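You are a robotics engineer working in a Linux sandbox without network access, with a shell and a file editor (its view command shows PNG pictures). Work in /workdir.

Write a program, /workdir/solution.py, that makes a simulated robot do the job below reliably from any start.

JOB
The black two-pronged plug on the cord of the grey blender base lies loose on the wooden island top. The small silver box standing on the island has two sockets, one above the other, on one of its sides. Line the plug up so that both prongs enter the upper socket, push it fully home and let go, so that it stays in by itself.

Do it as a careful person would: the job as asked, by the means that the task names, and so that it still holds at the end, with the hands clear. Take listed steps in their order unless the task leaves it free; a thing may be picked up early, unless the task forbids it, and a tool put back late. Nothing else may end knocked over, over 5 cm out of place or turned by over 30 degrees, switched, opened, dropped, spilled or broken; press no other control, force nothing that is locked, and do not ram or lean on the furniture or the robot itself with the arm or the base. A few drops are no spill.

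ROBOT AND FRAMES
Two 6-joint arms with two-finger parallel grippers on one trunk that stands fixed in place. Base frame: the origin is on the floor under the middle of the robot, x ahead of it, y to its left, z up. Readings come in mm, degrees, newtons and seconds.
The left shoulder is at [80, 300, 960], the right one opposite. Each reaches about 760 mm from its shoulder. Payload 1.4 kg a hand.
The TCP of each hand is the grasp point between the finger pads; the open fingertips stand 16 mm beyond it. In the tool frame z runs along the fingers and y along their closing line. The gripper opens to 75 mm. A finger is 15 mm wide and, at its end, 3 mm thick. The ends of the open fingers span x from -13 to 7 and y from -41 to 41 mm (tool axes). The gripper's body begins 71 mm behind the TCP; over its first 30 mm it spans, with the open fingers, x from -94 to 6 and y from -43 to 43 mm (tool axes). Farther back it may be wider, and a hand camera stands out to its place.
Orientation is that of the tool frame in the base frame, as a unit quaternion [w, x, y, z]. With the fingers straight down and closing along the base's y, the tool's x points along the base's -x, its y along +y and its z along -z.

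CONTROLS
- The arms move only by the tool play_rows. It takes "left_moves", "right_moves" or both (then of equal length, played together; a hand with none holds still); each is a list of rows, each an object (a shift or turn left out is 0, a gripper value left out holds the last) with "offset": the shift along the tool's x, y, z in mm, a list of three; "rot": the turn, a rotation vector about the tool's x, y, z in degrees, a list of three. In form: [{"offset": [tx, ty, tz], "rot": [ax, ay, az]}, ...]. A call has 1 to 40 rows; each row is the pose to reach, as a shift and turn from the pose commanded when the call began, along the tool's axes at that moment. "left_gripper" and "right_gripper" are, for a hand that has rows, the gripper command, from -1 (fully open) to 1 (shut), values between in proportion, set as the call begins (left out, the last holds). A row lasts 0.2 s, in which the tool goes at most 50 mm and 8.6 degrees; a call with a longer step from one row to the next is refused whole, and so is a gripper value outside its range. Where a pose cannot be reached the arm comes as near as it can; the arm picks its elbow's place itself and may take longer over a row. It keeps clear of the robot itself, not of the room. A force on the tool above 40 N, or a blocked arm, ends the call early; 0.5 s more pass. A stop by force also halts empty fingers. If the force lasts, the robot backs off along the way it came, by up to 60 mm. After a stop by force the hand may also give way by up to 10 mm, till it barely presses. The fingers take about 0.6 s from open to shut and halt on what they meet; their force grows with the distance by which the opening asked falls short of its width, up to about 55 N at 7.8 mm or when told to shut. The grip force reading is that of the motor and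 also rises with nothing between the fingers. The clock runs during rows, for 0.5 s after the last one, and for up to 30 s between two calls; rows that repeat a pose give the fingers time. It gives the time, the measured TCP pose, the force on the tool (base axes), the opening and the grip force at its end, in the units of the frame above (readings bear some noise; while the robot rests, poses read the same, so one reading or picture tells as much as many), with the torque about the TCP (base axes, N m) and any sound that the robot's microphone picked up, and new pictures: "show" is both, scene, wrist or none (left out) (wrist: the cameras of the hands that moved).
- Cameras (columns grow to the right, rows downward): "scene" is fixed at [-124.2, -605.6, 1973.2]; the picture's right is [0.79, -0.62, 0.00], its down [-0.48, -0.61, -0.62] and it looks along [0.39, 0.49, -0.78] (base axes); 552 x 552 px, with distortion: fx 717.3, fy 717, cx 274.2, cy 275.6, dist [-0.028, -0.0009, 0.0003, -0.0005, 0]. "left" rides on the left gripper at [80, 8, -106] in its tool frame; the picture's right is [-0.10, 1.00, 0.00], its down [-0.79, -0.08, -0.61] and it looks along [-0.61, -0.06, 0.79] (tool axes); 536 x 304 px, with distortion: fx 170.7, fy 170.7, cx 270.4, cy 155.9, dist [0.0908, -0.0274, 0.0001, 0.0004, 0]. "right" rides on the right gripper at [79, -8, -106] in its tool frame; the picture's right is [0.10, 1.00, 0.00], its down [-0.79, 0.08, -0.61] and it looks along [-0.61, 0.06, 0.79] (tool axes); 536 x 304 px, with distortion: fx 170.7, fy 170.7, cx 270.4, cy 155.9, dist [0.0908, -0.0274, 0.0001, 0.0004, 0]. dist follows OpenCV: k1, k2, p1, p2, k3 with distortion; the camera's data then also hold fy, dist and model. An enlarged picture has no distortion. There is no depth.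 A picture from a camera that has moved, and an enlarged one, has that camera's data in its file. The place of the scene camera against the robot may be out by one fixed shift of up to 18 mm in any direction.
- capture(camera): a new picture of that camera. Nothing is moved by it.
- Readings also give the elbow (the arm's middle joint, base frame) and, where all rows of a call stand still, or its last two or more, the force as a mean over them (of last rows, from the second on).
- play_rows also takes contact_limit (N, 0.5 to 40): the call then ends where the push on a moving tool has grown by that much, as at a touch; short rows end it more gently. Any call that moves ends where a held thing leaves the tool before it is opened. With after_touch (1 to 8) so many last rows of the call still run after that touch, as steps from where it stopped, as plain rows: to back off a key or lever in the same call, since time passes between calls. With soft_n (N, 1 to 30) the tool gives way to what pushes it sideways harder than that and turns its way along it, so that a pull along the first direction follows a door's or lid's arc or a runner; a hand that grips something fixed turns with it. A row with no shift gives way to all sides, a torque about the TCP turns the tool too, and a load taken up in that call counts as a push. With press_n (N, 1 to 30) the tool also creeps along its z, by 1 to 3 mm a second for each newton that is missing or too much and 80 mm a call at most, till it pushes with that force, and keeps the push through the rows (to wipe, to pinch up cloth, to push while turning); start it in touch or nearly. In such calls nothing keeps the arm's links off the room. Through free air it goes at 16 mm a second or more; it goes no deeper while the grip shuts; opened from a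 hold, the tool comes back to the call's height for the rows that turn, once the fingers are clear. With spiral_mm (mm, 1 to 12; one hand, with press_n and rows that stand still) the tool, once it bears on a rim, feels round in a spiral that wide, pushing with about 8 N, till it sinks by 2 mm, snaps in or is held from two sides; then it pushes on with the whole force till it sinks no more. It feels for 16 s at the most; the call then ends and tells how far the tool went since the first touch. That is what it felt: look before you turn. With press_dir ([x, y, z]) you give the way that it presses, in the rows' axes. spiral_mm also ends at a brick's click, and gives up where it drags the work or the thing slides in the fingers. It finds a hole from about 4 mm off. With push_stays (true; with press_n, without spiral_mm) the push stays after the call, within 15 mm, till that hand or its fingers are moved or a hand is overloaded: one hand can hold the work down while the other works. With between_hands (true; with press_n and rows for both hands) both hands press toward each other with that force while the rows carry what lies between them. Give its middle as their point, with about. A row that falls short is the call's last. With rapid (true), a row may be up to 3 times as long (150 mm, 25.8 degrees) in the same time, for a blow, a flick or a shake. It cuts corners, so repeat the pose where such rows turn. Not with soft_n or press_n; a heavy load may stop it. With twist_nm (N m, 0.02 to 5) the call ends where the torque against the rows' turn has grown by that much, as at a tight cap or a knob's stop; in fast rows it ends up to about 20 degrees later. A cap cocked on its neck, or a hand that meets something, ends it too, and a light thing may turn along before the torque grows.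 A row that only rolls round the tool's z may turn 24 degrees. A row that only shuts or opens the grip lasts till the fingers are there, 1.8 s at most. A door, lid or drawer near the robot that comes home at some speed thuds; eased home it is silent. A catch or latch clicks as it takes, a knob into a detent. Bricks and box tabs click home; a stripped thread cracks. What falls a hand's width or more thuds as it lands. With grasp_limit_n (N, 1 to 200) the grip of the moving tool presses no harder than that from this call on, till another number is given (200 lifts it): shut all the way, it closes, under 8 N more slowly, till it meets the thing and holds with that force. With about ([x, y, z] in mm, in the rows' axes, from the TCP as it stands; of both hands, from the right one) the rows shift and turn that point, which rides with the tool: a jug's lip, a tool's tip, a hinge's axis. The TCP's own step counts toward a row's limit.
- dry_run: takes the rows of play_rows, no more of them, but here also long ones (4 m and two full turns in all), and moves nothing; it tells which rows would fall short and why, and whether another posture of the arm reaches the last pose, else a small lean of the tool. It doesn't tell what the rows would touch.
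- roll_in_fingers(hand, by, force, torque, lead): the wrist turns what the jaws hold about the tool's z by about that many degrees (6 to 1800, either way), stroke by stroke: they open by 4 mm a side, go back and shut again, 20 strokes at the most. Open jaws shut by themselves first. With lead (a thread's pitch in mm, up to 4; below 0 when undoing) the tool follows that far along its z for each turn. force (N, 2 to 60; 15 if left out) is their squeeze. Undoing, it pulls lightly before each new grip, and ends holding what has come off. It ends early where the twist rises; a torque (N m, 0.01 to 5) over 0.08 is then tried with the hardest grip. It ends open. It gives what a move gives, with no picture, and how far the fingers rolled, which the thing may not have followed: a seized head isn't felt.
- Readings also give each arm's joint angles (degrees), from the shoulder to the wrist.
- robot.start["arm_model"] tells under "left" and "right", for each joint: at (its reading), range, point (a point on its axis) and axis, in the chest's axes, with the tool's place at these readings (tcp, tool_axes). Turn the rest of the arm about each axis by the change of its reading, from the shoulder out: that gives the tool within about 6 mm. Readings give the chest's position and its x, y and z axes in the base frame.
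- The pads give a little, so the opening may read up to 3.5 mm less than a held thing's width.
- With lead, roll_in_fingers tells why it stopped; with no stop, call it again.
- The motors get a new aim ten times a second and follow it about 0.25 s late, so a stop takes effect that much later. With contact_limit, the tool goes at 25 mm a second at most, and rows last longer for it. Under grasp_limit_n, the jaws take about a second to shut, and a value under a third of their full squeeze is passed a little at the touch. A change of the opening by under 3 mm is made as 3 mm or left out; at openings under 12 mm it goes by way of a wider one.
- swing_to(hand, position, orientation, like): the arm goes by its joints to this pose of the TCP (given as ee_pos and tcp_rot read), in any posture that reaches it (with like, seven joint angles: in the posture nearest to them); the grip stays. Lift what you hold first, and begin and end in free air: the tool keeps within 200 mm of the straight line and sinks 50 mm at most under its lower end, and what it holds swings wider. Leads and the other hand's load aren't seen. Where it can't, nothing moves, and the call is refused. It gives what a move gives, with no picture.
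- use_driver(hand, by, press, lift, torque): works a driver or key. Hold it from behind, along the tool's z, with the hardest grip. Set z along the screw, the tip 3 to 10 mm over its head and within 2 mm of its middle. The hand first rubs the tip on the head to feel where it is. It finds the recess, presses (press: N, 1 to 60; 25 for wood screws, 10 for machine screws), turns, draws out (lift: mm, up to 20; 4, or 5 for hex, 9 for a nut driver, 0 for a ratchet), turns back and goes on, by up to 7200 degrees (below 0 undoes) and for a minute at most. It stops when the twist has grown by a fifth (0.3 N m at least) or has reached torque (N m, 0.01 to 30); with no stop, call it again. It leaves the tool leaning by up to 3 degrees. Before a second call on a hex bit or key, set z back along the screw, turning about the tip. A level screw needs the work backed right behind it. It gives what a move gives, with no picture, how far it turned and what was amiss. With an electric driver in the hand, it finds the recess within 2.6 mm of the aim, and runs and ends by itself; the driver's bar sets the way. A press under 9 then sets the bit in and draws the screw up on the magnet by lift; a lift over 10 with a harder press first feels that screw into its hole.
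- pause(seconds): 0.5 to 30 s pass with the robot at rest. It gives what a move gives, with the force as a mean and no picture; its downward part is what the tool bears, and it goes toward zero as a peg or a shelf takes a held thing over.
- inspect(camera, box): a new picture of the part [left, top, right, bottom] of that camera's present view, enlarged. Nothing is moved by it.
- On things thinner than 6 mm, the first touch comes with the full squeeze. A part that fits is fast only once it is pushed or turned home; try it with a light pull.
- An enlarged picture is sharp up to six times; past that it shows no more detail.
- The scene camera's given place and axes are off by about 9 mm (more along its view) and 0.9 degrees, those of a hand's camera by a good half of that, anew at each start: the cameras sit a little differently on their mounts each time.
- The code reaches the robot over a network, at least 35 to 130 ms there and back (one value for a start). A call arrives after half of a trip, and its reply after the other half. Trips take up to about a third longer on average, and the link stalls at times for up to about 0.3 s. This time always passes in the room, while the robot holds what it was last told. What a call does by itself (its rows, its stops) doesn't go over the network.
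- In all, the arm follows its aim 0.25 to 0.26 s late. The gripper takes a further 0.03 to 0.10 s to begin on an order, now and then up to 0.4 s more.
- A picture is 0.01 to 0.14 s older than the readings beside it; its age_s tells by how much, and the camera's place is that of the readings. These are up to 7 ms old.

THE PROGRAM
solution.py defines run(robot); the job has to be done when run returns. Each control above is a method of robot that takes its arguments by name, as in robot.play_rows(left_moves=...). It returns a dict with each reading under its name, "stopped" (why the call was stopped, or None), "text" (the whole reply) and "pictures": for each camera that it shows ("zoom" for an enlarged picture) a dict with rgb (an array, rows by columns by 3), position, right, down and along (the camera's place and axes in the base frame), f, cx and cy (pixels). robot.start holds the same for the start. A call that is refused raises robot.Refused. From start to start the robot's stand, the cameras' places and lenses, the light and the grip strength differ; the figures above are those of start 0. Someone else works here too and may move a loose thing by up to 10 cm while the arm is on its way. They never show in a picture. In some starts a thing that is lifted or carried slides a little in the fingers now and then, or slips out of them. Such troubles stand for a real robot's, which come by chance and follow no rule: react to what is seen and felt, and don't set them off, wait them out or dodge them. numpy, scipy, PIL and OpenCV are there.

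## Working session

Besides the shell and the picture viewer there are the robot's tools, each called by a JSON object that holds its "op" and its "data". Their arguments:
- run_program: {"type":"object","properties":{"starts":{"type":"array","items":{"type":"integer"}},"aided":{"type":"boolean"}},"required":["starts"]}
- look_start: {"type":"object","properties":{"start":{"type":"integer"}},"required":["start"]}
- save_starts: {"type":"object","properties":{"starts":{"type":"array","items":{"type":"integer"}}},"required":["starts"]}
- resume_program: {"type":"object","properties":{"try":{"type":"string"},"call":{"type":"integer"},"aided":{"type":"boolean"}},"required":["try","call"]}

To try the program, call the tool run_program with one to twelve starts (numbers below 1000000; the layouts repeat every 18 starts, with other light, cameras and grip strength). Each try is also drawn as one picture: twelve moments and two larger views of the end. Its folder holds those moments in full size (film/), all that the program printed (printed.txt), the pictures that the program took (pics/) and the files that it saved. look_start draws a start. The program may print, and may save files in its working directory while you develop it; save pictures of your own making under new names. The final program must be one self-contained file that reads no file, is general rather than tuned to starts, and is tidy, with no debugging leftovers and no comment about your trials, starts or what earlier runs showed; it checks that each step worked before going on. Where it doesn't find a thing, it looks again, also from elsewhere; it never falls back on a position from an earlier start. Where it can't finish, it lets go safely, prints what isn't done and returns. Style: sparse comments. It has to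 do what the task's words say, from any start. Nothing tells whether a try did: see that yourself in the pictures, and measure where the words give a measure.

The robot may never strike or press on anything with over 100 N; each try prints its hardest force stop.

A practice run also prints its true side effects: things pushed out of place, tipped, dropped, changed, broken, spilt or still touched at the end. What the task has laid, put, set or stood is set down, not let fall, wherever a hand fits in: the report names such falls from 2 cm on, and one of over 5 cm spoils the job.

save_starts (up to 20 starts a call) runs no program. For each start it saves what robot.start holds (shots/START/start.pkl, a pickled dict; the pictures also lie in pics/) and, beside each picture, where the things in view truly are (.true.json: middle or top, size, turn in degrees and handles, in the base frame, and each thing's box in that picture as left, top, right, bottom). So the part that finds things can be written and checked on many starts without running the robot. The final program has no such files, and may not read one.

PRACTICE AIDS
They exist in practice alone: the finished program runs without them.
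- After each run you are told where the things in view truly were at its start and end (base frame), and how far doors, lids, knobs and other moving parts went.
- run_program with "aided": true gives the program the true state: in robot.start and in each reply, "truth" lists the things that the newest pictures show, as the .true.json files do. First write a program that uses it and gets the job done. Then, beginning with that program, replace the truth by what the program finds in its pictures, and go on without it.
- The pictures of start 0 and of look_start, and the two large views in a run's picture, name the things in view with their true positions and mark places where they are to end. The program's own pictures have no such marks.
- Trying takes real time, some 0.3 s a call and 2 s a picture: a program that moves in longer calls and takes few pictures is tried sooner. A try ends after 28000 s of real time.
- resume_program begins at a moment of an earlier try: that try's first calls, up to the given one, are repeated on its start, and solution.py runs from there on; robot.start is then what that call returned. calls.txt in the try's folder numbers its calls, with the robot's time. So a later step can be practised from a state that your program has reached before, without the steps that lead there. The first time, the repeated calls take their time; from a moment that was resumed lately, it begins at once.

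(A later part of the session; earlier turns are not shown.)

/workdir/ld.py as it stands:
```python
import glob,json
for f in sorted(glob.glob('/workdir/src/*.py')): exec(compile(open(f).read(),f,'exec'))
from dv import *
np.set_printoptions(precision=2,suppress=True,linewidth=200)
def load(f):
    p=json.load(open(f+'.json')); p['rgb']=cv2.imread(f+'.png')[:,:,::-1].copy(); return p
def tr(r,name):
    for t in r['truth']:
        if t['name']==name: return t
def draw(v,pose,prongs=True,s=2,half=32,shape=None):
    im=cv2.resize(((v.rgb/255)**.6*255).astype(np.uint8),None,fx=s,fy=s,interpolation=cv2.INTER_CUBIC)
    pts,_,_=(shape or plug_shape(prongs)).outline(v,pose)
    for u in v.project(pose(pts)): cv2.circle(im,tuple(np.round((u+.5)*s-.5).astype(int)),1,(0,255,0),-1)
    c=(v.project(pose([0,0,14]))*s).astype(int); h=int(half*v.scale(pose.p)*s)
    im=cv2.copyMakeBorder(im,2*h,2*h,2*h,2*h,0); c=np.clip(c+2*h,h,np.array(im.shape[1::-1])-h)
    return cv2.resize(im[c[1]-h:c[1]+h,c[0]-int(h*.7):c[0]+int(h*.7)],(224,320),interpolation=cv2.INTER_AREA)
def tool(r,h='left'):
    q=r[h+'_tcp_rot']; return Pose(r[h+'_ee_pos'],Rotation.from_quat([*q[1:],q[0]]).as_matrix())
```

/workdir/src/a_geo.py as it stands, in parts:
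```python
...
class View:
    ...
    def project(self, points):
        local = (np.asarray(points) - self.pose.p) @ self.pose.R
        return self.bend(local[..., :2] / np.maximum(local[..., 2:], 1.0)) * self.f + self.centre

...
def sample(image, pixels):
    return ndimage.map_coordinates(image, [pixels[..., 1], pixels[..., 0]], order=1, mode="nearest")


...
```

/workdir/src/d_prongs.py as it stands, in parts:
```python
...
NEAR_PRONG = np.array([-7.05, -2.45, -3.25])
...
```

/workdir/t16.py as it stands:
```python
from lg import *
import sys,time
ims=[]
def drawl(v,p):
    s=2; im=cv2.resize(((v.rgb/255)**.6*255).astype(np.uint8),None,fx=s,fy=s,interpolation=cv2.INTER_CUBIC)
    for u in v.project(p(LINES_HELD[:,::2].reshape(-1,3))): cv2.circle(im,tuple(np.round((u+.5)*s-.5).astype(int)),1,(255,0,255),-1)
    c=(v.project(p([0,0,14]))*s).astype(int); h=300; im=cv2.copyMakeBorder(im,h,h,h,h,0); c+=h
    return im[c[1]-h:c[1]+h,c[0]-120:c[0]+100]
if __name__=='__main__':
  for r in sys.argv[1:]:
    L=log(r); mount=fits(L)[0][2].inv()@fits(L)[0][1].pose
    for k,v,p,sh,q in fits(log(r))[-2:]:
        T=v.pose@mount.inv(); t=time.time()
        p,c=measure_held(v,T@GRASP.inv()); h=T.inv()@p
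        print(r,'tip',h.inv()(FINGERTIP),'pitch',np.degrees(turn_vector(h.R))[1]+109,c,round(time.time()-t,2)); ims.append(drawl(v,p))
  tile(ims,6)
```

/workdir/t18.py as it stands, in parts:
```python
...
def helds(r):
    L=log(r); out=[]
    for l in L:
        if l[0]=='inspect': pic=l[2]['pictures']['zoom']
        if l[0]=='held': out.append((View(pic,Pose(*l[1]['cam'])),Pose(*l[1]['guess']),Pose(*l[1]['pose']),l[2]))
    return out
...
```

```bash
cd /workdir && cat src/e_arm.py src/f_job.py
```

```text
# ---------------------------------------------------------------- the left arm and its camera

DEAD_ZONE = np.radians([0.16, 0.5, 0.4, 0.25, 0.1, 0.1])
STIFFNESS = np.array([220.0, 220.0, 220.0, 55.0, 55.0, 55.0]) * 1000  # N mm per radian
FULL_OPENING = 75.0


class Arm:
    """Moves are planned joint by joint, so that the command can lead each joint by its friction."""

    def __init__(self, robot):
        self.robot = robot
        model = robot.start["arm_model"]["left"]
        chest = Pose(robot.start["chest position"], np.transpose(robot.start["chest axes"]))
        self.used = np.linalg.norm(model["axis"], axis=1) > 0.5
        self.zero = np.radians(model["at"])[self.used]
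        self.limits = np.radians(model["range"])[self.used].T + np.radians([[1.5], [-1.5]])
        self.pivots = chest(model["point"])[self.used]
        self.hinges = unit(np.array(model["axis"])[self.used] @ chest.R.T)
        self.home = chest @ Pose(model["tcp"], axes(model["tool_axes"][2], np.array(model["tool_axes"][0])))
        self.lead = np.zeros(6)
        self.read(robot.start)
        self.lens = View(robot.start["pictures"]["left"])
        self.mount = self.tool.inv() @ self.lens.pose

    def read(self, reply):
        w, x, y, z = reply["left_tcp_rot"]
        self.tool = Pose(reply["left_ee_pos"], Rotation.from_quat([x, y, z, w]).as_matrix())
        self.joints = self.solve(self.tool, np.radians(reply["left_joint angles"])[self.used], False)[0]
        self.opening = reply["left_opening"]
        self.force = np.array(reply["left_contact_force"])
        self.text = reply.get("text") or ""

    def forward(self, joints):
        """The tool's pose and Jacobian."""
        chain, pivots, hinges = Pose(), [], []
        for pivot, hinge, angle in zip(self.pivots, self.hinges, joints - self.zero):
            pivots.append(chain(pivot))
            hinges.append(chain.R @ hinge)
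            R = turn(hinge * angle)
            chain = chain @ Pose(pivot - R @ pivot, R)
        tool = chain @ self.home
        return tool, np.vstack([np.cross(hinges, tool.p - pivots).T, np.transpose(hinges)])

    def solve(self, target, joints, limited=True):
        weight = np.repeat([1.0, 200.0], 3)
        for _ in range(40):
            tool, jac = self.forward(joints)
            miss = weight * np.r_[target.p - tool.p, turn_vector(target.R @ tool.R.T)]
            if np.linalg.norm(miss) < 0.02:
                break
            jac = jac * weight[:, None]
            step = np.linalg.solve(jac.T @ jac + 25 * np.eye(6), jac.T @ miss)
            joints = joints + step * min(1, 0.3 / np.abs(step).max())
            if limited:
                joints = np.clip(joints, *self.limits)
        return joints, np.linalg.norm(miss) < 1.0

    def plan(self, target, stride=25.0, joints=None):
        """Joint angles along the straight way to a pose, or None where it leaves the arm's reach."""
        joints = self.joints if joints is None else joints
        start = self.forward(joints)[0]
        step = start.step_to(target)
        count = int(min(38, 1 + max(np.linalg.norm(step[:3]) / stride, np.degrees(np.linalg.norm(step[3:])) / 5)))
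        path = []
        for i in range(1, count + 1):
            joints, reached = self.solve(start.nudged(step * i / count), joints)
            if not reached:
                return None
            path.append(joints)
        return path

    def play(self, commands, **options):
        start = self.forward(self.joints + self.lead)[0]
        steps = [start.step_to(self.forward(joints)[0]) for joints in commands]
        rows = [{"offset": step[:3].tolist(), "rot": np.degrees(step[3:]).tolist()} for step in steps]
        reply = self.robot.play_rows(left_moves=rows + rows[-1:], **options)
        self.read(reply)
        self.lead = np.zeros(6) if reply["stopped"] else commands[-1] - self.joints
        return reply["stopped"]

    def move(self, target, stride=25.0, **options):
        path = self.plan(target, stride)
        if path is None:
            raise Trouble("the arm cannot reach there")
        commands, lead, sense = [], np.clip(self.lead, -DEAD_ZONE, DEAD_ZONE), np.zeros(6)
        before = mark = self.joints
        for joints in path:
            moving = np.abs(joints - mark) > np.radians(0.04)
            sense = np.where(moving, np.sign(joints - mark), sense)
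            lead, mark = np.where(moving, sense * DEAD_ZONE, lead), np.where(moving, joints, mark)
            commands.append(joints + lead)
        stopped = self.play(commands, **options)
        if stopped:
            raise Trouble(f"a move was stopped ({stopped})")
        followed = (sense != 0) & (np.abs(self.joints - before) > np.radians(0.1))
        self.lead = np.where(followed, sense * DEAD_ZONE, np.clip(self.lead, -DEAD_ZONE, DEAD_ZONE))

    def press(self, force, point, joints):
        """Lead the joints, from the given angles, so that the hand bears on a point with this force."""
        tool, jac = self.forward(joints)
        torque = jac.T @ np.r_[force, np.cross(point - tool.p, force)]
        start = self.joints + self.lead
        goal = joints + torque / STIFFNESS + DEAD_ZONE * np.tanh(torque / 500)
        return self.play([start + (goal - start) * i / 3 for i in (1, 2, 3)])

    def grip(self, opening):
        lead = self.lead
        stopped = self.play([self.joints + lead], left_gripper=1 - 2 * opening / FULL_OPENING)
        self.lead = self.lead if stopped else lead

    def camera(self):
        self.lens.pose = self.tool @ self.mount
        return self.lens

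    def picture(self):
        return View(self.robot.capture(camera="left")["pictures"]["left"], self.camera().pose)

    def enlarge(self, pixel, width):
        size = self.lens.size
        half = np.clip(width, 90, size[0] - 2) / 2 * size / size[0]
        middle = np.clip(pixel, half, size - half)
        box = [int(edge) for edge in (*(middle - half), *(middle + half))]
        return View(self.robot.inspect(camera="left", box=box)["pictures"]["zoom"], self.camera().pose)

    def look_at(self, points, margin):
        lens = self.camera()
        pixels = lens.project(points)
        span = np.ptp(pixels, axis=0) + 2 * margin * lens.scale(np.mean(points, 0))
        return self.enlarge((pixels.min(0) + pixels.max(0)) / 2, (span / lens.size).max() * lens.size[0])

    def calibrate(self):
        """Place the camera against the open fingers, where its own picture shows them."""
        view = self.look_at(self.tool(np.concatenate(fingers(FULL_OPENING))), 18)
        seen, quality = OPEN_FINGERS.find(view, [self.tool], 18, spread(6, 0.3), (-6, 6))
        if quality > 0.5:
            self.mount = seen.inv() @ view.pose
        return quality > 0.5


# ---------------------------------------------------------------- the job

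def leaning(pitch, azimuth=0.0):
    """Fingers ahead and down by pitch degrees, closing sideways."""
    return turn(np.radians(azimuth) * Z) @ turn(np.radians(90 + pitch) * Y)


LOOKOUTS = [Pose((390, 190, 1050), leaning(58)), Pose((420, 40, 1070), leaning(52, 10)),
            Pose((380, 280, 1080), leaning(58, -30)), Pose((400, 100, 1100), leaning(50, -15))]
FINGERTIP = np.array([0, 0, 16.0])
GRASP = Pose([1.5, 0, 11.5] - leaning(19) @ FINGERTIP, leaning(19))
KEYED = Pose(R=turn(np.pi * Z))
APPROACH = np.array([[-60, 0, 80], [-36, 0, 58], [-22, 0, 46]])
LIFT = 45.0
SIGHTINGS = (78, 18), (62, 13), (47, 8), (34, 4)
AIMS = (0, 0), (3.5, 0), (-3.5, 0)


class Job:
    def __init__(self, robot):
        self.arm = Arm(robot)
        self.calibrated = False
        self.socket = None
        self.held = None
        self.drift = np.zeros(3)

    def spot_socket(self):
        for pixel in pale_specks(self.arm.picture())[:5]:
            socket = find_socket(self.arm.enlarge(pixel, 180))
            if socket:
                return socket

    def spot_plug(self):
        view = self.arm.picture()
        for point in dark_lumps(view, self.socket.p[2] - SOCKET_HEIGHT)[:4]:
            plug, quality = recognise_plug(self.arm.look_at([point], 30), point)
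            if quality > 0.62:
                return plug if plug.x[0] > 0 else plug @ Pose(R=turn(np.pi * Z))

    def survey(self, spot, name):
        for lookout in LOOKOUTS:
            if self.arm.plan(lookout):
                self.arm.move(lookout)
                self.calibrated = self.calibrated or self.arm.calibrate()
                found = spot()
                if found:
                    return found
        raise Trouble(f"the {name} was not found")

    def clutter(self):
        return [self.arm.tool(finger) for finger in fingers(self.arm.opening)]

    def follow_plug(self, plug):
        view = self.arm.look_at(plug(np.concatenate([BODY, RELIEF])), 14)
        upright = Pose(plug.p, axes(Z, plug.x))
        seen, quality = plug_shape(clutter=self.clutter()).find(view, [upright], 16, spread(8, (3, 0.7, 1)), (-8, 0, 8))
        if quality < 0.4:
            raise Trouble("the plug is not where it was seen")
        return seen

    def pick(self, plug):
        """A flat hand keeps the broad fingers behind the cord, whose arch would twist the plug if squeezed."""
        arm = self.arm
        arm.grip(52)
        for standoff in APPROACH:
            arm.move(plug @ GRASP.shifted(standoff), 15)
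            plug = self.follow_plug(plug)
        plug = Pose(plug.p, axes(Z, plug.x))
        arm.move(plug @ GRASP.shifted([-6, 0, 6]), 10)
        arm.move(plug @ GRASP, 3)
        for opening in 30, 0, 0:
            arm.grip(opening)
        self.held = GRASP.inv()
        self.check_opening()
        arm.move(arm.tool.shifted(LIFT * Z), 10)
        self.see_held()

    def check_opening(self):
        if not 16.5 < self.arm.opening < 21.5:
            raise Trouble("the plug is not squarely between the fingers")

    def see_held(self):
        self.check_opening()
        guess = self.arm.tool @ self.held
        seen, contrasts = measure_held(self.arm.look_at(guess(LINES_HELD.reshape(-1, 3)), 7), guess)
        if np.sort(contrasts)[1] < 0.12:
            raise Trouble("the plug cannot be made out in the hand")
        self.held = self.arm.tool.inv() @ seen

    def see_socket(self, margin):
        view = self.arm.look_at(self.socket(HOLES), margin)
        socket = find_socket(view, 90, 300) or track_socket(view, self.socket, spread(margin / 3, 2))
        if not socket:
            raise Trouble("the socket is not where it was seen")
        self.socket = socket

    def hand_at(self, gap, aim=(0, 0), lean=0.0):
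        """The hand's pose that holds the plug before the socket, leaning away from the plate by some degrees."""
        return self.socket @ Pose([*aim, gap]) @ KEYED @ Pose(R=turn(np.radians(lean) * Y)) @ self.held.inv()

    def height(self, hand):
        """How far before the plate the camera is."""
        return self.socket.inv()(hand(self.arm.mount.p))[2]

    def sighting(self, height, lean):
        return self.hand_at(max(height - self.height(self.hand_at(0, lean=lean)), 35), lean=lean)

    def offer(self, gap, aim=(0, 0), stride=10):
        self.arm.move(self.hand_at(gap, aim), stride)

    def miss(self, aim):
        return self.socket.inv()(self.arm.tool(self.held.p)) - [*aim, 0]

    def line_up(self, aim):
        """The camera ends behind the plate's plane, so the drift of the sightings is carried forward."""
        heights, places = [], []
        for height, lean in SIGHTINGS:
            self.arm.move(self.sighting(height, lean), 10)
            self.see_held()
            self.see_socket(12 if heights else 30)
            heights.append(self.height(self.arm.tool))
            places.append(self.socket.p)
        self.drift, place = np.polyfit(heights, places, 1)
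        self.socket = Pose(place + self.drift * self.height(self.hand_at(0)), self.socket.R)
        for gap in 26, 17, 12, 9, 6.5, 4.5:
            self.offer(gap, aim)
        for _ in range(4):
            if np.abs(self.miss(aim)[:2]).max() < 1.2:
                break
            self.offer(4.5, aim)

    def push(self, aim):
        arm = self.arm
        self.offer(1.5, aim)
        home = arm.plan(self.hand_at(0, aim))[-1]
        snapped = False
        for newtons in range(5, 45, 4):
            arm.press(-newtons * self.socket.z, self.socket.p, home)
            snapped = "snap" in arm.text
            if snapped or np.linalg.norm(arm.force) > 34:
                break
        arm.press(np.zeros(3), self.socket.p, arm.joints)
        return snapped

    def let_go(self):
        arm = self.arm
        arm.grip(35)
        arm.grip(60)
        self.held = None
        back = unit(-arm.tool.z + 0.4 * arm.tool.x)
        arm.move(arm.tool.shifted(60 * back), 10)

    def run(self):
        arm = self.arm
        arm.move(arm.tool.shifted(90 * Z))
        self.socket = self.survey(self.spot_socket, "socket")
        self.pick(self.survey(self.spot_plug, "plug"))
        self.offer(100, stride=15)
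        self.see_held()
        for aim in AIMS:
            self.line_up(aim)
            if self.push(aim):
                break
            self.offer(20, aim)
            self.offer(70, aim)
        self.let_go()


def run(robot):
    try:
        Job(robot).run()
    except Trouble as trouble:
        print("Not done:", trouble)
```

```bash
cd /workdir && ls runs | tail -20 && cat runs/019_start1/notes.txt | cut -c1-200 && cat t18.py t19.py lg.py
```

```text
010_start9
011_start0
012_start0
013_start0
014_start0
015_start0
015_start1
015_start2
016_start0
016_start1
016_start2
017_start0
017_start1
017_start2
018_start0
018_start1
018_start2
019_start0
019_start1
019_start3
move [396.6, 299.4, 974.8] err [-0.1, -0.1, -2.1] F [-3.9, -0.4, -2.1]
move [388.8, 189.6, 1051.7] err [-1.2, -0.4, 1.7] F [1.4, 0.6, 1.4]
calibrate True 0.7 [83.3, 6.8, -109.8, -27.7, -31.8, 91.8]
spot_socket [586.0, -67.8, 970.4, -3.6, -126.0, -127.9]
move [390.0, 190.6, 1049.4] err [0.0, 0.6, -0.6] F [-0.3, 0.0, 1.0]
spot_plug [597.5, 106.0, 883.2, 1.2, 1.0, 1.4] 0.9
grip 52 51.9 None [600.0, 100.0, 918.0, -179.0, 0]
move [525.2, 102.1, 984.2] err [-0.4, -0.1, 3.1] F [0.7, -0.3, 2.5]
follow_plug [603.9, 103.7, 889.3, 0.9, 1.2, 0.3] 0.78 [600.0, 100.0, 918.0, -179.0, 0]
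move [554.9, 103.7, 965.5] err [-1.0, 1.5, 0.4] F [-4.2, 1.1, 0.4]
follow_plug [606.1, 104.9, 890.6, 0.9, 1.3, 0.6] 0.81 [600.0, 100.0, 918.0, -179.0, 0]
move [572.5, 102.4, 955.1] err [0.6, -1.1, 1.0] F [-5.2, 2.1, 0.4]
follow_plug [606.7, 104.2, 891.3, 0.9, 0.6, 1.0] 0.87 [600.0, 100.0, 918.0, -179.0, 0]
move [587.8, 103.8, 914.3] err [0.7, -0.0, 0.3] F [-0.2, -1.3, 1.6]
move [592.7, 102.4, 907.8] err [-0.4, -1.5, -0.2] F [-3.4, 0.1, 0.9]
grip 30 30.0 None [600.0, 100.0, 918.0, -179.0, 0]
grip 0 19.2 None [600.0, 101.0, 918.0, -180.0, 0]
grip 0 19.2 None [600.0, 101.0, 918.0, -180.0, 0]
move [592.8, 104.5, 943.9] err [-0.9, 1.8, -10.2] F [-0.4, -0.7, -3.7]
see_held tip [1.6, -0.7, 11.8] pitch 0.4 [0.51, 0.86, 0.68, 0.48, 0.5, 1.14, 0.47] [599.0, 102.0, 952.0, -179.0, 1]
move [575.4, 48.6, 970.3] err [0.2, -0.8, -2.9] F [2.1, -0.1, 1.2]
offer 100 [-0.3, -3.3, 99.2] None
see_held tip [1.5, -0.8, 11.8] pitch 0.0 [0.41, 0.81, 0.83, 0.52, 0.77, 0.62, 0.71] [579.0, 52.0, 979.0, 177.0, 88]
move [581.3, 13.2, 980.3] err [1.2, 2.4, 7.8] F [-3.7, 0.9, 1.4]
see_held tip [2.0, -0.7, 11.9] pitch 0.4 [0.42, 0.31, 0.48, 0.65, 0.82, 0.03, 0.62] [582.0, 11.0, 988.0, 159.0, 89]
see_socket [601.6, -74.0, 981.0] [0.0, 0.5, -0.3] h 88.2 centre [7.9, -1.7, 83.7]
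move [591.7, 0.2, 980.6] err [-1.3, -1.3, -1.2] F [-4.8, 2.0, 0.4]
see_held tip [2.0, -1.1, 12.0] pitch 0.5 [0.18, 0.72, 0.57, 0.53, 1.14, 0.24, 0.37] [594.0, 1.0, 988.0, 164.0, 89]
see_socket [600.2, -76.2, 981.1] [0.2, 0.5, -0.4] h 63.8 centre [-4.0, -2.0, 74.1]
move [589.9, -3.7, 973.0] err [-0.2, -0.2, -9.5] F [4.0, -1.3, -2.8]
see_held tip [1.6, -0.7, 11.9] pitch 0.3 [0.21, 0.7, 0.71, 0.43, 0.95, 0.29, 0.64] [593.0, -2.0, 980.0, 170.0, 89]
see_socket [599.9, -76.0, 981.5] [0.4, 0.5, -0.3] h 46.8 centre [-3.2, -10.0, 71.3]
move [588.9, -6.2, 985.3] err [1.0, 1.4, 2.5] F [4.4, -1.1, -3.0]
see_held tip [1.8, -1.1, 11.9] pitch 0.4 [0.13, 0.8, 0.63, 0.54, 0.98, 0.46, 0.5] [592.0, -3.0, 993.0, 174.0, 90]
see_socket [599.5, -75.5, 981.3] [0.5, 0.4, -0.2] h 34.3 centre [-2.6, 2.2, 69.4]
move [583.9, -33.9, 987.7] err [0.1, 1.0, 4.3] F [-4.0, 3.4, 0.2]
offer 26 [-0.1, 4.4, 27.1] None
move [584.1, -43.6, 984.4] err [0.3, 0.3, 1.0] F [-3.0, 1.7, 0.4]
offer 17 [-0.4, 1.0, 17.4] None
move [584.3, -47.6, 984.2] err [0.5, 1.3, 0.9] F [-1.6, 3.2, 0.9]
offer 12 [-0.5, 0.9, 13.3] None
move [583.4, -52.6, 981.6] err [-0.4, -0.7, -1.7] F [-3.6, 3.3, -0.3]
offer 9 [0.3, -1.8, 8.3] [587.0, -48.0, 989.0, 178.0, 89]
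move [584.1, -54.3, 983.3] err [0.3, 0.1, 0.0] F [-5.8, 5.1, 0.7]
offer 6.5 [-0.3, 0.1, 6.6] [588.0, -50.0, 991.0, 178.0, 90]
move [583.7, -56.0, 982.0] err [-0.0, 0.4, -1.2] F [-2.3, 2.5, 0.2]
offer 4.5 [-0.0, -1.3, 4.9] [588.0, -52.0, 989.0, 178.0, 90]
move [583.5, -56.2, 982.8] err [-0.2, 0.2, -0.4] F [-0.1, 1.4, -3.1]
offer 4.5 [0.2, -0.5, 4.7] [588.0, -52.0, 989.0, 178.0, 89]
line_up drift [0.038, 0.03, -0.008]
move [584.2, -59.3, 984.6] err [0.5, 0.1, 1.4] F [-2.8, 4.1, 0.3]
offer 1.5 [-0.5, 1.4, 1.7] [589.0, -55.0, 991.0, 178.0, 90]
press 5 [583.9, -59.9, 984.8, -59.5, 83.1, -82.3] F [-3.2, 5.5, 0.2] None [589.0, -55.0, 991.0, 178.0, 90]
press 9 [583.6, -60.5, 985.0, -59.6, 83.0, -82.1] F [-3.6, 6.6, 0.1] None [589.0, -55.0, 991.0, 179.0, 90]
press 13 [583.2, -61.0, 985.1, -59.7, 82.9, -81.9] F [-3.0, 6.7, 1.0] None [589.0, -55.0, 991.0, 179.0, 90]
press 17 [582.9, -61.6, 985.1, -59.8, 82.5, -81.8] F [-3.0, 8.9, 0.5] None [588.0, -55.0, 991.0, 179.0, 90]
press 21 [582.7, -62.1, 985.2, -59.8, 82.5, -81.8] F [-2.9, 10.0, 0.4] None [588.0, -55.0, 991.0, 179.0, 90]
press 25 [582.3, -62.7, 985.6, -60.0, 82.4, -81.8] F [-3.2, 11.9, -0.1] None [588.0, -55.0, 991.0, 180.0, 90]
press 29 [581.7, -63.2, 985.9, -60.1, 82.2, -81.7] F [-0.7, 9.9, -0.3] None [588.0, -55.0, 991.0, -180.0, 90]
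press 33 [581.4, -63.6, 985.9, -60.1, 82.2, -81.7] F [-2.0, 12.8, 0.0] None [588.0, -55.0, 991.0, -180.0, 90]
press 37 [581.2, -64.2, 986.1, -59.9, 82.0, -81.7] F [-1.9, 14.8, 0.8] None [588.0, -55.0, 992.0, -180.0, 90]
press 41 [581.1, -64.6, 986.1, -59.9, 82.0, -81.7] F [-2.8, 16.3, -0.3] None [588.0, -55.0, 991.0, -180.0, 90]
press 0 [584.1, -60.1, 984.9, -60.5, 81.5, -80.8] F [-0.3, 0.9, -1.0] None [589.0, -55.0, 991.0, -180.0, 90]
push False
move [584.5, -40.3, 970.3] err [0.7, 0.6, -13.1] F [3.2, -2.9, -3.9]
offer 20 [-0.8, -13.7, 20.5] None
move [583.4, 5.9, 988.2] err [-0.5, -3.2, 4.4] F [4.4, -2.8, -4.5]
offer 70 [0.8, 4.7, 66.7] None
move [589.7, 0.8, 993.1] err [-0.1, -0.6, 9.4] F [-4.0, 1.3, 0.5]
see_held tip [1.7, -0.5, 11.7] pitch -1.7 [0.45, 0.57, 0.55, 0.51, 1.23, 0.29, 0.66] [591.0, -1.0, 1001.0, 162.0, 90]
see_socket [601.1, -74.2, 981.2] [0.3, 0.6, -0.3] h 72.6 centre [-1.0, 11.1, 72.0]
move [591.4, -4.5, 982.2] err [-1.1, -0.7, -0.0] F [-4.2, 2.3, 1.4]
see_held tip [1.7, -0.5, 11.8] pitch -1.7 [0.49, 0.48, 0.62, 0.4, 1.14, 0.39, 0.77] [594.0, -4.0, 990.0, 164.0, 90]
see_socket [599.9, -76.0, 981.4] [0.3, 0.5, -0.4] h 64.8 centre [-4.0, -0.3, 68.9]
move [589.7, -9.4, 976.9] err [0.0, -0.7, -5.5] F [2.9, -0.6, -2.6]
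see_held tip [1.6, -0.5, 11.8] pitch -1.7 [0.41, 0.58, 0.73, 0.32, 1.22, 0.39, 0.77] [593.0, -7.0, 984.0, 170.0, 90]
see_socket [600.1, -76.2, 981.7] [0.3, 0.4, -0.2] h 46.9 centre [-2.6, -5.9, 65.4]
move [588.3, -12.3, 982.7] err [-0.0, 0.1, 0.0] F [6.7, -1.6, -2.3]
see_held TROUBLE the plug cannot be made out in the hand
line_up TROUBLE the plug cannot be made out in the hand
from lg import *
from t16 import drawl
import sys
def helds(r):
    L=log(r); out=[]
    for l in L:
        if l[0]=='inspect': pic=l[2]['pictures']['zoom']
        if l[0]=='held': out.append((View(pic,Pose(*l[1]['cam'])),Pose(*l[1]['guess']),Pose(*l[1]['pose']),l[2]))
    return out
if __name__=='__main__':
    ims=[]
    for r in sys.argv[1:]:
        for v,g,p,c in helds(r)[-2:]:
            print(c); ims.append(drawl(v,p))
    tile(ims,6)
from lg import *
L=log('019_start1'); 
class R: pass
r=R(); r.start=L[0][2]; a=Arm(r)
last=None
for i,l in enumerate(L):
    if l[0]=='play_rows': rep=l[2]
    if l[0]=='joints': J=l[1]
    if l[0]=='note' and l[1]=='press':
        T,jac=a.forward(J['q1']); w=np.r_[rep['left_contact_force'],1000*np.array(rep['left_moment'])]
        print(np.degrees(J['cmd']-J['q1']),-(jac.T@w)/1000, np.degrees(J['q1']-J['q0']))
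from ld import *
def log(run): return pickle.load(open(glob.glob(f'/workdir/runs/{run}')[0]+'/log.pkl','rb'))
def truths(L):
    for i,l in enumerate(L):
        if l[0] in('inspect','capture','play_rows') and l[2].get('truth'):
            t=tr(l[2],'blender plug'); c=tr(l[2],'blender cord')
            print(i,l[0],l[2].get('left_ee_pos'),t and (t['centre'],t['yaw'],t['tilt']),c and (c.get('corners'),c.get('top_z')))
def mkshape(d):
    s=Shape([]); s.__dict__.update(d); return s
def fits(L):
    "every Shape.fit with its view"
    out=[];pic=None
    for i,l in enumerate(L):
        if l[0]=='inspect': pic=l[2]['pictures']['zoom']; k=i
        if l[0]=='fit': out.append((k,View(pic,Pose(*l[1]['cam'])),Pose(*l[1]['pose']),mkshape(l[1]['shape']),l[2]))
    return out
```

```bash
cd /workdir && ls runs/019_start1 runs/019_start1/film && cat runs/019_start1/printed.txt | head -30; ls runs/019_start1/pics | wc -l; cat dv.py ld.py t14.py t16.py
```

```text
runs/019_start1:
calls.txt
film
film.png
log.pkl
notes.txt
pics
printed.txt
solution.py

runs/019_start1/film:
00_0s.png
01_5s.png
02_11s.png
03_17s.png
04_22s.png
05_28s.png
06_40s.png
07_46s.png
08_51s.png
09_57s.png
10_62s.png
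11_66s.png
Not done: the plug cannot be made out in the hand
72
import pickle,numpy as np,cv2
def data(s,run='010'): return pickle.load(open(f'/workdir/runs/{run}_start{s}/data.pkl','rb'))
def tile(ims,cols,out='tmp/a.png',scale=1):
    rows=[]
    for i in range(0,len(ims),cols):
        r=ims[i:i+cols]; H=max(x.shape[0] for x in r)
        rows.append(np.hstack([cv2.copyMakeBorder(np.ascontiguousarray(x),0,H-x.shape[0],0,2,0) for x in r]))
    W=max(r.shape[1] for r in rows)
    im=np.vstack([cv2.copyMakeBorder(r,0,2,0,W-r.shape[1],0) for r in rows])[:,:,::-1]
    if scale!=1: im=cv2.resize(im,None,fx=scale,fy=scale,interpolation=cv2.INTER_AREA)
    cv2.imwrite('/workdir/'+out,im)
import glob,json
for f in sorted(glob.glob('/workdir/src/*.py')): exec(compile(open(f).read(),f,'exec'))
from dv import *
np.set_printoptions(precision=2,suppress=True,linewidth=200)
def load(f):
    p=json.load(open(f+'.json')); p['rgb']=cv2.imread(f+'.png')[:,:,::-1].copy(); return p
def tr(r,name):
    for t in r['truth']:
        if t['name']==name: return t
def draw(v,pose,prongs=True,s=2,half=32,shape=None):
    im=cv2.resize(((v.rgb/255)**.6*255).astype(np.uint8),None,fx=s,fy=s,interpolation=cv2.INTER_CUBIC)
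    pts,_,_=(shape or plug_shape(prongs)).outline(v,pose)
    for u in v.project(pose(pts)): cv2.circle(im,tuple(np.round((u+.5)*s-.5).astype(int)),1,(0,255,0),-1)
    c=(v.project(pose([0,0,14]))*s).astype(int); h=int(half*v.scale(pose.p)*s)
    im=cv2.copyMakeBorder(im,2*h,2*h,2*h,2*h,0); c=np.clip(c+2*h,h,np.array(im.shape[1::-1])-h)
    return cv2.resize(im[c[1]-h:c[1]+h,c[0]-int(h*.7):c[0]+int(h*.7)],(224,320),interpolation=cv2.INTER_AREA)
def tool(r,h='left'):
    q=r[h+'_tcp_rot']; return Pose(r[h+'_ee_pos'],Rotation.from_quat([*q[1:],q[0]]).as_matrix())
from lg import *
import sys
ims=[]
for r in sys.argv[1:]:
    L=log(r); Z_=[l for l in L if l[0]=='inspect'][-3:]
    ims+=[((l[2]['pictures']['zoom']['rgb']/255)**.6*255).astype(np.uint8) for l in Z_]
tile(ims,3,scale=.85)
from lg import *
import sys,time
ims=[]
def drawl(v,p):
    s=2; im=cv2.resize(((v.rgb/255)**.6*255).astype(np.uint8),None,fx=s,fy=s,interpolation=cv2.INTER_CUBIC)
    for u in v.project(p(LINES_HELD[:,::2].reshape(-1,3))): cv2.circle(im,tuple(np.round((u+.5)*s-.5).astype(int)),1,(255,0,255),-1)
    c=(v.project(p([0,0,14]))*s).astype(int); h=300; im=cv2.copyMakeBorder(im,h,h,h,h,0); c+=h
    return im[c[1]-h:c[1]+h,c[0]-120:c[0]+100]
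if __name__=='__main__':
  for r in sys.argv[1:]:
    L=log(r); mount=fits(L)[0][2].inv()@fits(L)[0][1].pose
    for k,v,p,sh,q in fits(log(r))[-2:]:
        T=v.pose@mount.inv(); t=time.time()
        p,c=measure_held(v,T@GRASP.inv()); h=T.inv()@p
        print(r,'tip',h.inv()(FINGERTIP),'pitch',np.degrees(turn_vector(h.R))[1]+109,c,round(time.time()-t,2)); ims.append(drawl(v,p))
  tile(ims,6)
```

```bash
cd /workdir && ls runs | head -12 | tr '\n' ' '; wc runs/008_start0/printed.txt; cut -c1-150 runs/008_start0/printed.txt | head -120
```

```text
002_start9 003_start0 004_start0 005_start0 006_start0 007_start0 008_start0 009_start0 010_start0 010_start1 010_start10 010_start11   11  295 1460 runs/008_start0/printed.txt
(490, 992)  [0.9 1.8 0.5] 2.1 [1.1 1.6 0.5] 2.9 [1.3 1.3 0.5] 3.7 [1.5 1.5 0.5] 5.2 [1.5 1.2 0.5] 7.2 [491.0, -53.0, 989.0]
(490, 994)  [-0.1  2.1  3.6] 2.5 [0.6 1.6 3.1] 3.0 [0.6 1.2 3.1] 5.6 [1.  1.2 3.1] 4.9 [1.3 0.8 3.3] 5.6 [491.0, -53.0, 992.0]
(490, 996)  [0.2 2.2 5.5] 2.8 [0.3 0.8 4.3] 3.0 [0.4 0.3 4.4] 2.4 [0.9 0.  4.1] 2.5 [ 1.3 -0.4  4. ] 5.9 [491.0, -55.0, 993.0]
(490, 987)  [-0.4  1.7 -3.8] 3.1 [ 0.1  1.5 -3.7] 4.2 [ 0.6  0.9 -3.4] 3.4 [ 1.1  0.6 -3.6] 5.4 [ 1.4  0.8 -3.7] 5.7 [490.0, -54.0, 986.0]
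(490, 985)  [ 0.1  2.1 -2.9] 2.3 [ 0.4  1.9 -2.7] 1.7 [ 1.   1.5 -2.5] 2.9 [ 2.7  2.1 -2.8] 4.4 [ 3.2  1.8 -2.8] 5.2 [491.0, -53.0, 987.0]
(492, 991)  [3.  1.9 3.1] 2.9 [3.2 1.6 2.8] 2.9 [3.5 1.3 2.9] 4.2 [3.9 1.1 2.9] 4.5 [4.2 0.7 2.9] 6.3 [493.0, -54.0, 993.0]
(493, 991)  [3.4 2.  4.3] 3.1 [3.9 1.6 4.6] 1.5 [4.5 1.5 4.8] 4.6 [4.9 1.2 4.8] 5.3 [5.7 0.9 4.8] 5.9 [494.0, -54.0, 995.0]
(494, 991)  [ 3.2  3.3 -0.4] 4.0 [ 3.3  3.1 -0.5] 5.2 [ 3.2  2.9 -0.6] 5.4 [ 3.2  2.4 -0.8] 6.8 [ 3.   1.9 -0.6] 8.6 [491.0, -53.0, 989.0]
(488, 991)  [-1.   2.2 -1. ] 0.9 [-1.6  1.  -0.9] 1.0 [-1.1  0.3 -1.3] 2.2 [-0.8  0.1 -1.2] 2.4 [-0.6 -0.1 -1.3] 3.5 [488.0, -55.0, 988.0]
(487, 991)  [-2.2  2.3  0.5] 3.2 [-2.3  1.4  0.2] 4.4 [-1.5  1.   0. ] 2.9 [ 0.   0.8 -0.2] 4.4 [ 0.1  0.7 -0.2] 4.6 [490.0, -53.0, 989.0]
(486, 991)  [-2.2  3.1  1.4] 2.1 [-2.3  2.5  0.9] 3.9 [-0.2  1.   0.6] 2.8 [-0.3  0.7  0.6] 3.9 [-0.3  0.4  0.6] 6.0 [490.0, -53.0, 989.0]
```

```bash
cd /workdir && python3 -c "
import json
d=json.load(open('shots/1/pics/000_scene.true.json')) if __import__('os').path.exists('shots/1/pics/000_scene.true.json') else None
for t in (d if isinstance(d,list) else d.get('things',d)): print(t)
" | cut -c1-330; tail -25 runs/019_start1/calls.txt | cut -c1-120
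```

```text
{'name': 'blender plug', 'centre': [600.0, 100.0, 918.0], 'size': [24.0, 20.0, 36.0], 'yaw': -179.0, 'tilt': 0, 'foot_top_z': [900.0, 936.0], 'box': [310, 247, 325, 267]}
{'name': 'island outlet upper socket', 'centre': [590.0, -76.0, 998.0], 'size': [76.0, 60.0, 7.0], 'yaw': -180.0, 'tilt': 90, 'foot_top_z': [968.0, 1028.0], 'box': [331, 265, 381, 306]}
{'name': 'wind-up timer', 'centre': [629.0, 372.0, 942.0], 'size': [80.0, 45.0, 85.0], 'yaw': 20.0, 'tilt': 0, 'foot_top_z': [900.0, 985.0], 'box': [266, 146, 303, 194]}
{'name': 'timer dial', 'centre': [639.0, 345.0, 944.0], 'handles': [[641.0, 339.0, 944.0]], 'moves': 'turns', 'axis': [-0.34, 0.94, 0.0], 'pivot': [637.0, 351.0, 944.0], 'now': 0.0, 'shut_open': [0.0, 300.0], 'box': [285, 166, 299, 183]}
{'name': 'thing', 'centre': [590.0, -130.0, 965.0], 'size': [79.0, 99.0, 130.0], 'yaw': -180.0, 'tilt': 0, 'foot_top_z': [900.0, 1030.0], 'box': [331, 268, 413, 366]}
{'name': 'blender cord', 'centre': [657.0, 57.0, 949.0], 'corners': [[765.0, 51.0, 922.0], [780.0, 72.0, 930.0], [591.0, 99.0, 967.0], [589.0, 53.0, 980.0]], 'top_z': 987.0, 'box': [311, 232, 413, 262]}
{'name': 'blender', 'centre': [780.0, 150.0, 975.0], 'size': [170.0, 170.0, 150.0], 'yaw': -180.0, 'tilt': 0, 'foot_top_z': [900.0, 1050.0], 'box': [349, 149, 441, 252]}
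{'name': 'blender drive', 'centre': [780.0, 150.0, 1046.0], 'moves': 'turns', 'axis': [0.0, 0.0, 1.0], 'pivot': [780.0, 150.0, 1051.0], 'now': -0.0, 'shut_open': [0.0, 180.0], 'box': [393, 160, 410, 168]}
52 41.6 s capture
53 43.0 s play_rows
54 44.4 s play_rows
55 45.7 s play_rows
56 47.1 s play_rows
57 48.4 s play_rows
58 49.8 s play_rows
59 51.3 s play_rows
60 52.6 s play_rows
61 54.0 s play_rows
62 55.3 s play_rows
63 56.7 s play_rows
64 57.9 s play_rows
65 59.9 s play_rows
66 61.4 s play_rows
67 61.5 s inspect
68 61.7 s inspect
69 62.9 s play_rows
70 63.0 s inspect
71 63.2 s inspect
72 64.4 s play_rows
73 64.6 s inspect
74 64.9 s inspect
75 66.0 s play_rows
76 66.0 s inspect
```

```bash
cd /workdir && python3 t18.py 019_start0 019_start1 019_start3
```

```text
[0.21 0.35 0.5  0.56 0.93 0.09 0.6 ]
[0.02 0.16 0.7  0.19 0.03 0.03 0.06]
[0.41 0.58 0.73 0.32 1.22 0.39 0.77]
[0.13 0.35 0.51 0.12 0.31 0.   0.11]
[0.53 0.54 0.48 0.48 1.25 0.19 0.77]
[0.11 0.61 0.61 0.01 0.01 0.01 0.69]
```

View /workdir/tmp/a.png

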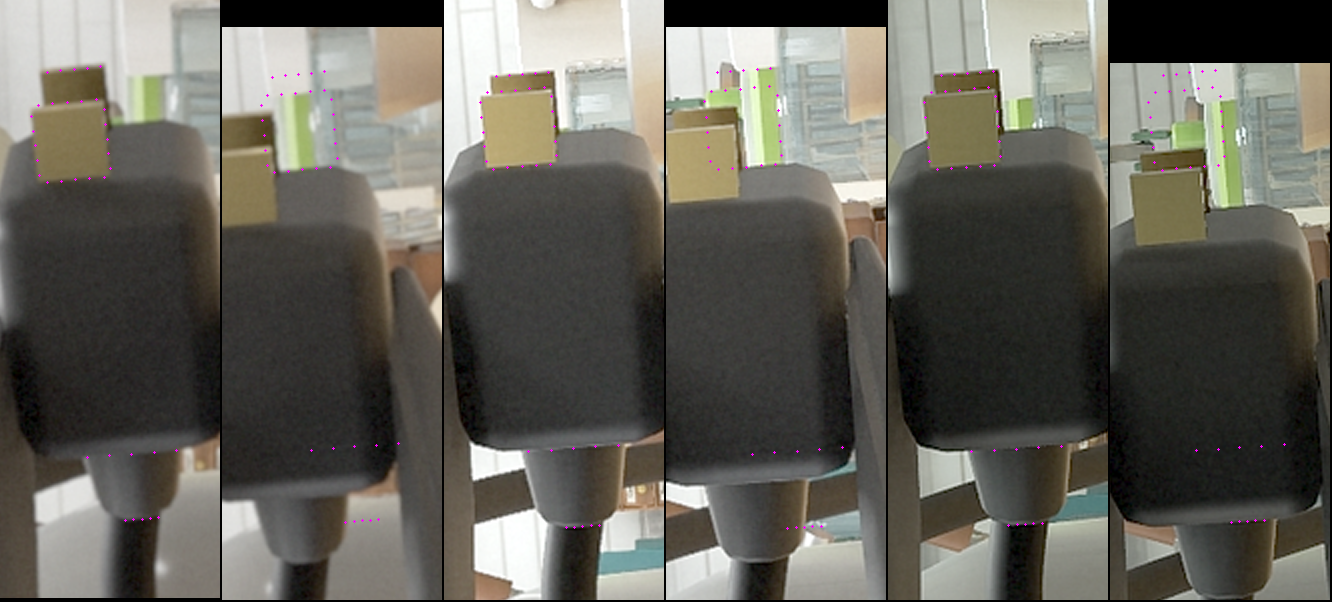

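```bash
cd /workdir && cat > t20.py <<'E'
from t18 import *
import glob,os
for d in sorted(glob.glob('runs/01[6-9]_start*')):
    r=os.path.basename(d)
    try: H=helds(r)
    except Exception as e: print(r,e); continue
    for v,g,p,c in H:
        if np.sort(c)[2]>.25:
            col=np.array([sample(v.rgb[...,k],v.project(p(NEAR_PRONG+np.array([[0,a,b] for a in(-1,0,1) for b in (-1,0,1)])))).mean() for k in range(3)])
            print(r,col.round(),(col/col[1]).round(2),end=' | ')
    print()
E
python3 t20.py | cut -c1-420
```

```text
017_start0 [185. 158.  84.] [1.17 1.   0.53] | 
017_start1 [176. 151.  80.] [1.17 1.   0.53] | 017_start1 [160. 136.  74.] [1.17 1.   0.54] | 017_start1 [135. 115.  62.] [1.18 1.   0.54] | 
017_start2 [151. 126.  67.] [1.2  1.   0.53] | 017_start2 [153. 129.  68.] [1.19 1.   0.53] | 
018_start0 [155. 127.  67.] [1.22 1.   0.53] | 018_start0 [188. 164.  88.] [1.14 1.   0.53] | 018_start0 [164. 143.  75.] [1.15 1.   0.52] | 018_start0 [170. 149.  78.] [1.14 1.   0.53] | 018_start0 [159. 134.  72.] [1.19 1.   0.54] | 
018_start1 [172. 145.  78.] [1.18 1.   0.54] | 018_start1 [211. 188. 101.] [1.12 1.   0.54] | 018_start1 [196. 174.  93.] [1.13 1.   0.54] | 018_start1 [192. 169.  90.] [1.14 1.   0.54] | 018_start1 [157. 134.  73.] [1.17 1.   0.54] | 018_start1 [136. 116.  64.] [1.17 1.   0.55] | 018_start1 [134. 114.  62.] [1.18 1.   0.55] | 018_start1 [119. 101.  55.] [1.17 1.   0.54] | 018_start1 [126. 108.  59.] [1.17 1.   0.55]
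018_start2 [133. 111.  60.] [1.19 1.   0.54] | 018_start2 [147. 123.  66.] [1.19 1.   0.53] | 018_start2 [146. 123.  66.] [1.19 1.   0.54] | 018_start2 [143. 120.  64.] [1.19 1.   0.53] | 018_start2 [131. 111.  59.] [1.18 1.   0.53] | 018_start2 [122. 108.  58.] [1.13 1.   0.53] | 018_start2 [122. 108.  57.] [1.13 1.   0.53] | 018_start2 [137. 121.  64.] [1.14 1.   0.53] | 
019_start0 [161. 133.  71.] [1.21 1.   0.53] | 019_start0 [134. 112.  61.] [1.19 1.   0.55] | 019_start0 [85. 71. 38.] [1.2  1.   0.54] | 
019_start1 [175. 149.  80.] [1.17 1.   0.54] | 019_start1 [164. 139.  76.] [1.18 1.   0.54] | 019_start1 [121. 103.  58.] [1.17 1.   0.56] | 019_start1 [116.  98.  54.] [1.18 1.   0.55] | 019_start1 [132. 112.  61.] [1.18 1.   0.54] | 019_start1 [125. 108.  58.] [1.17 1.   0.54] | 019_start1 [115.  99.  54.] [1.17 1.   0.55] | 019_start1 [130. 112.  62.] [1.17 1.   0.56] | 019_start1 [146. 125.  68.] [1.17 1.   0.54]
019_start3 [86. 77. 40.] [1.12 1.   0.52] | 019_start3 [75. 67. 34.] [1.11 1.   0.51] | 019_start3 [76. 69. 35.] [1.11 1.   0.51] | 019_start3 [78. 70. 36.] [1.11 1.   0.51] | 019_start3 [77. 71. 36.] [1.09 1.   0.51] | 
```

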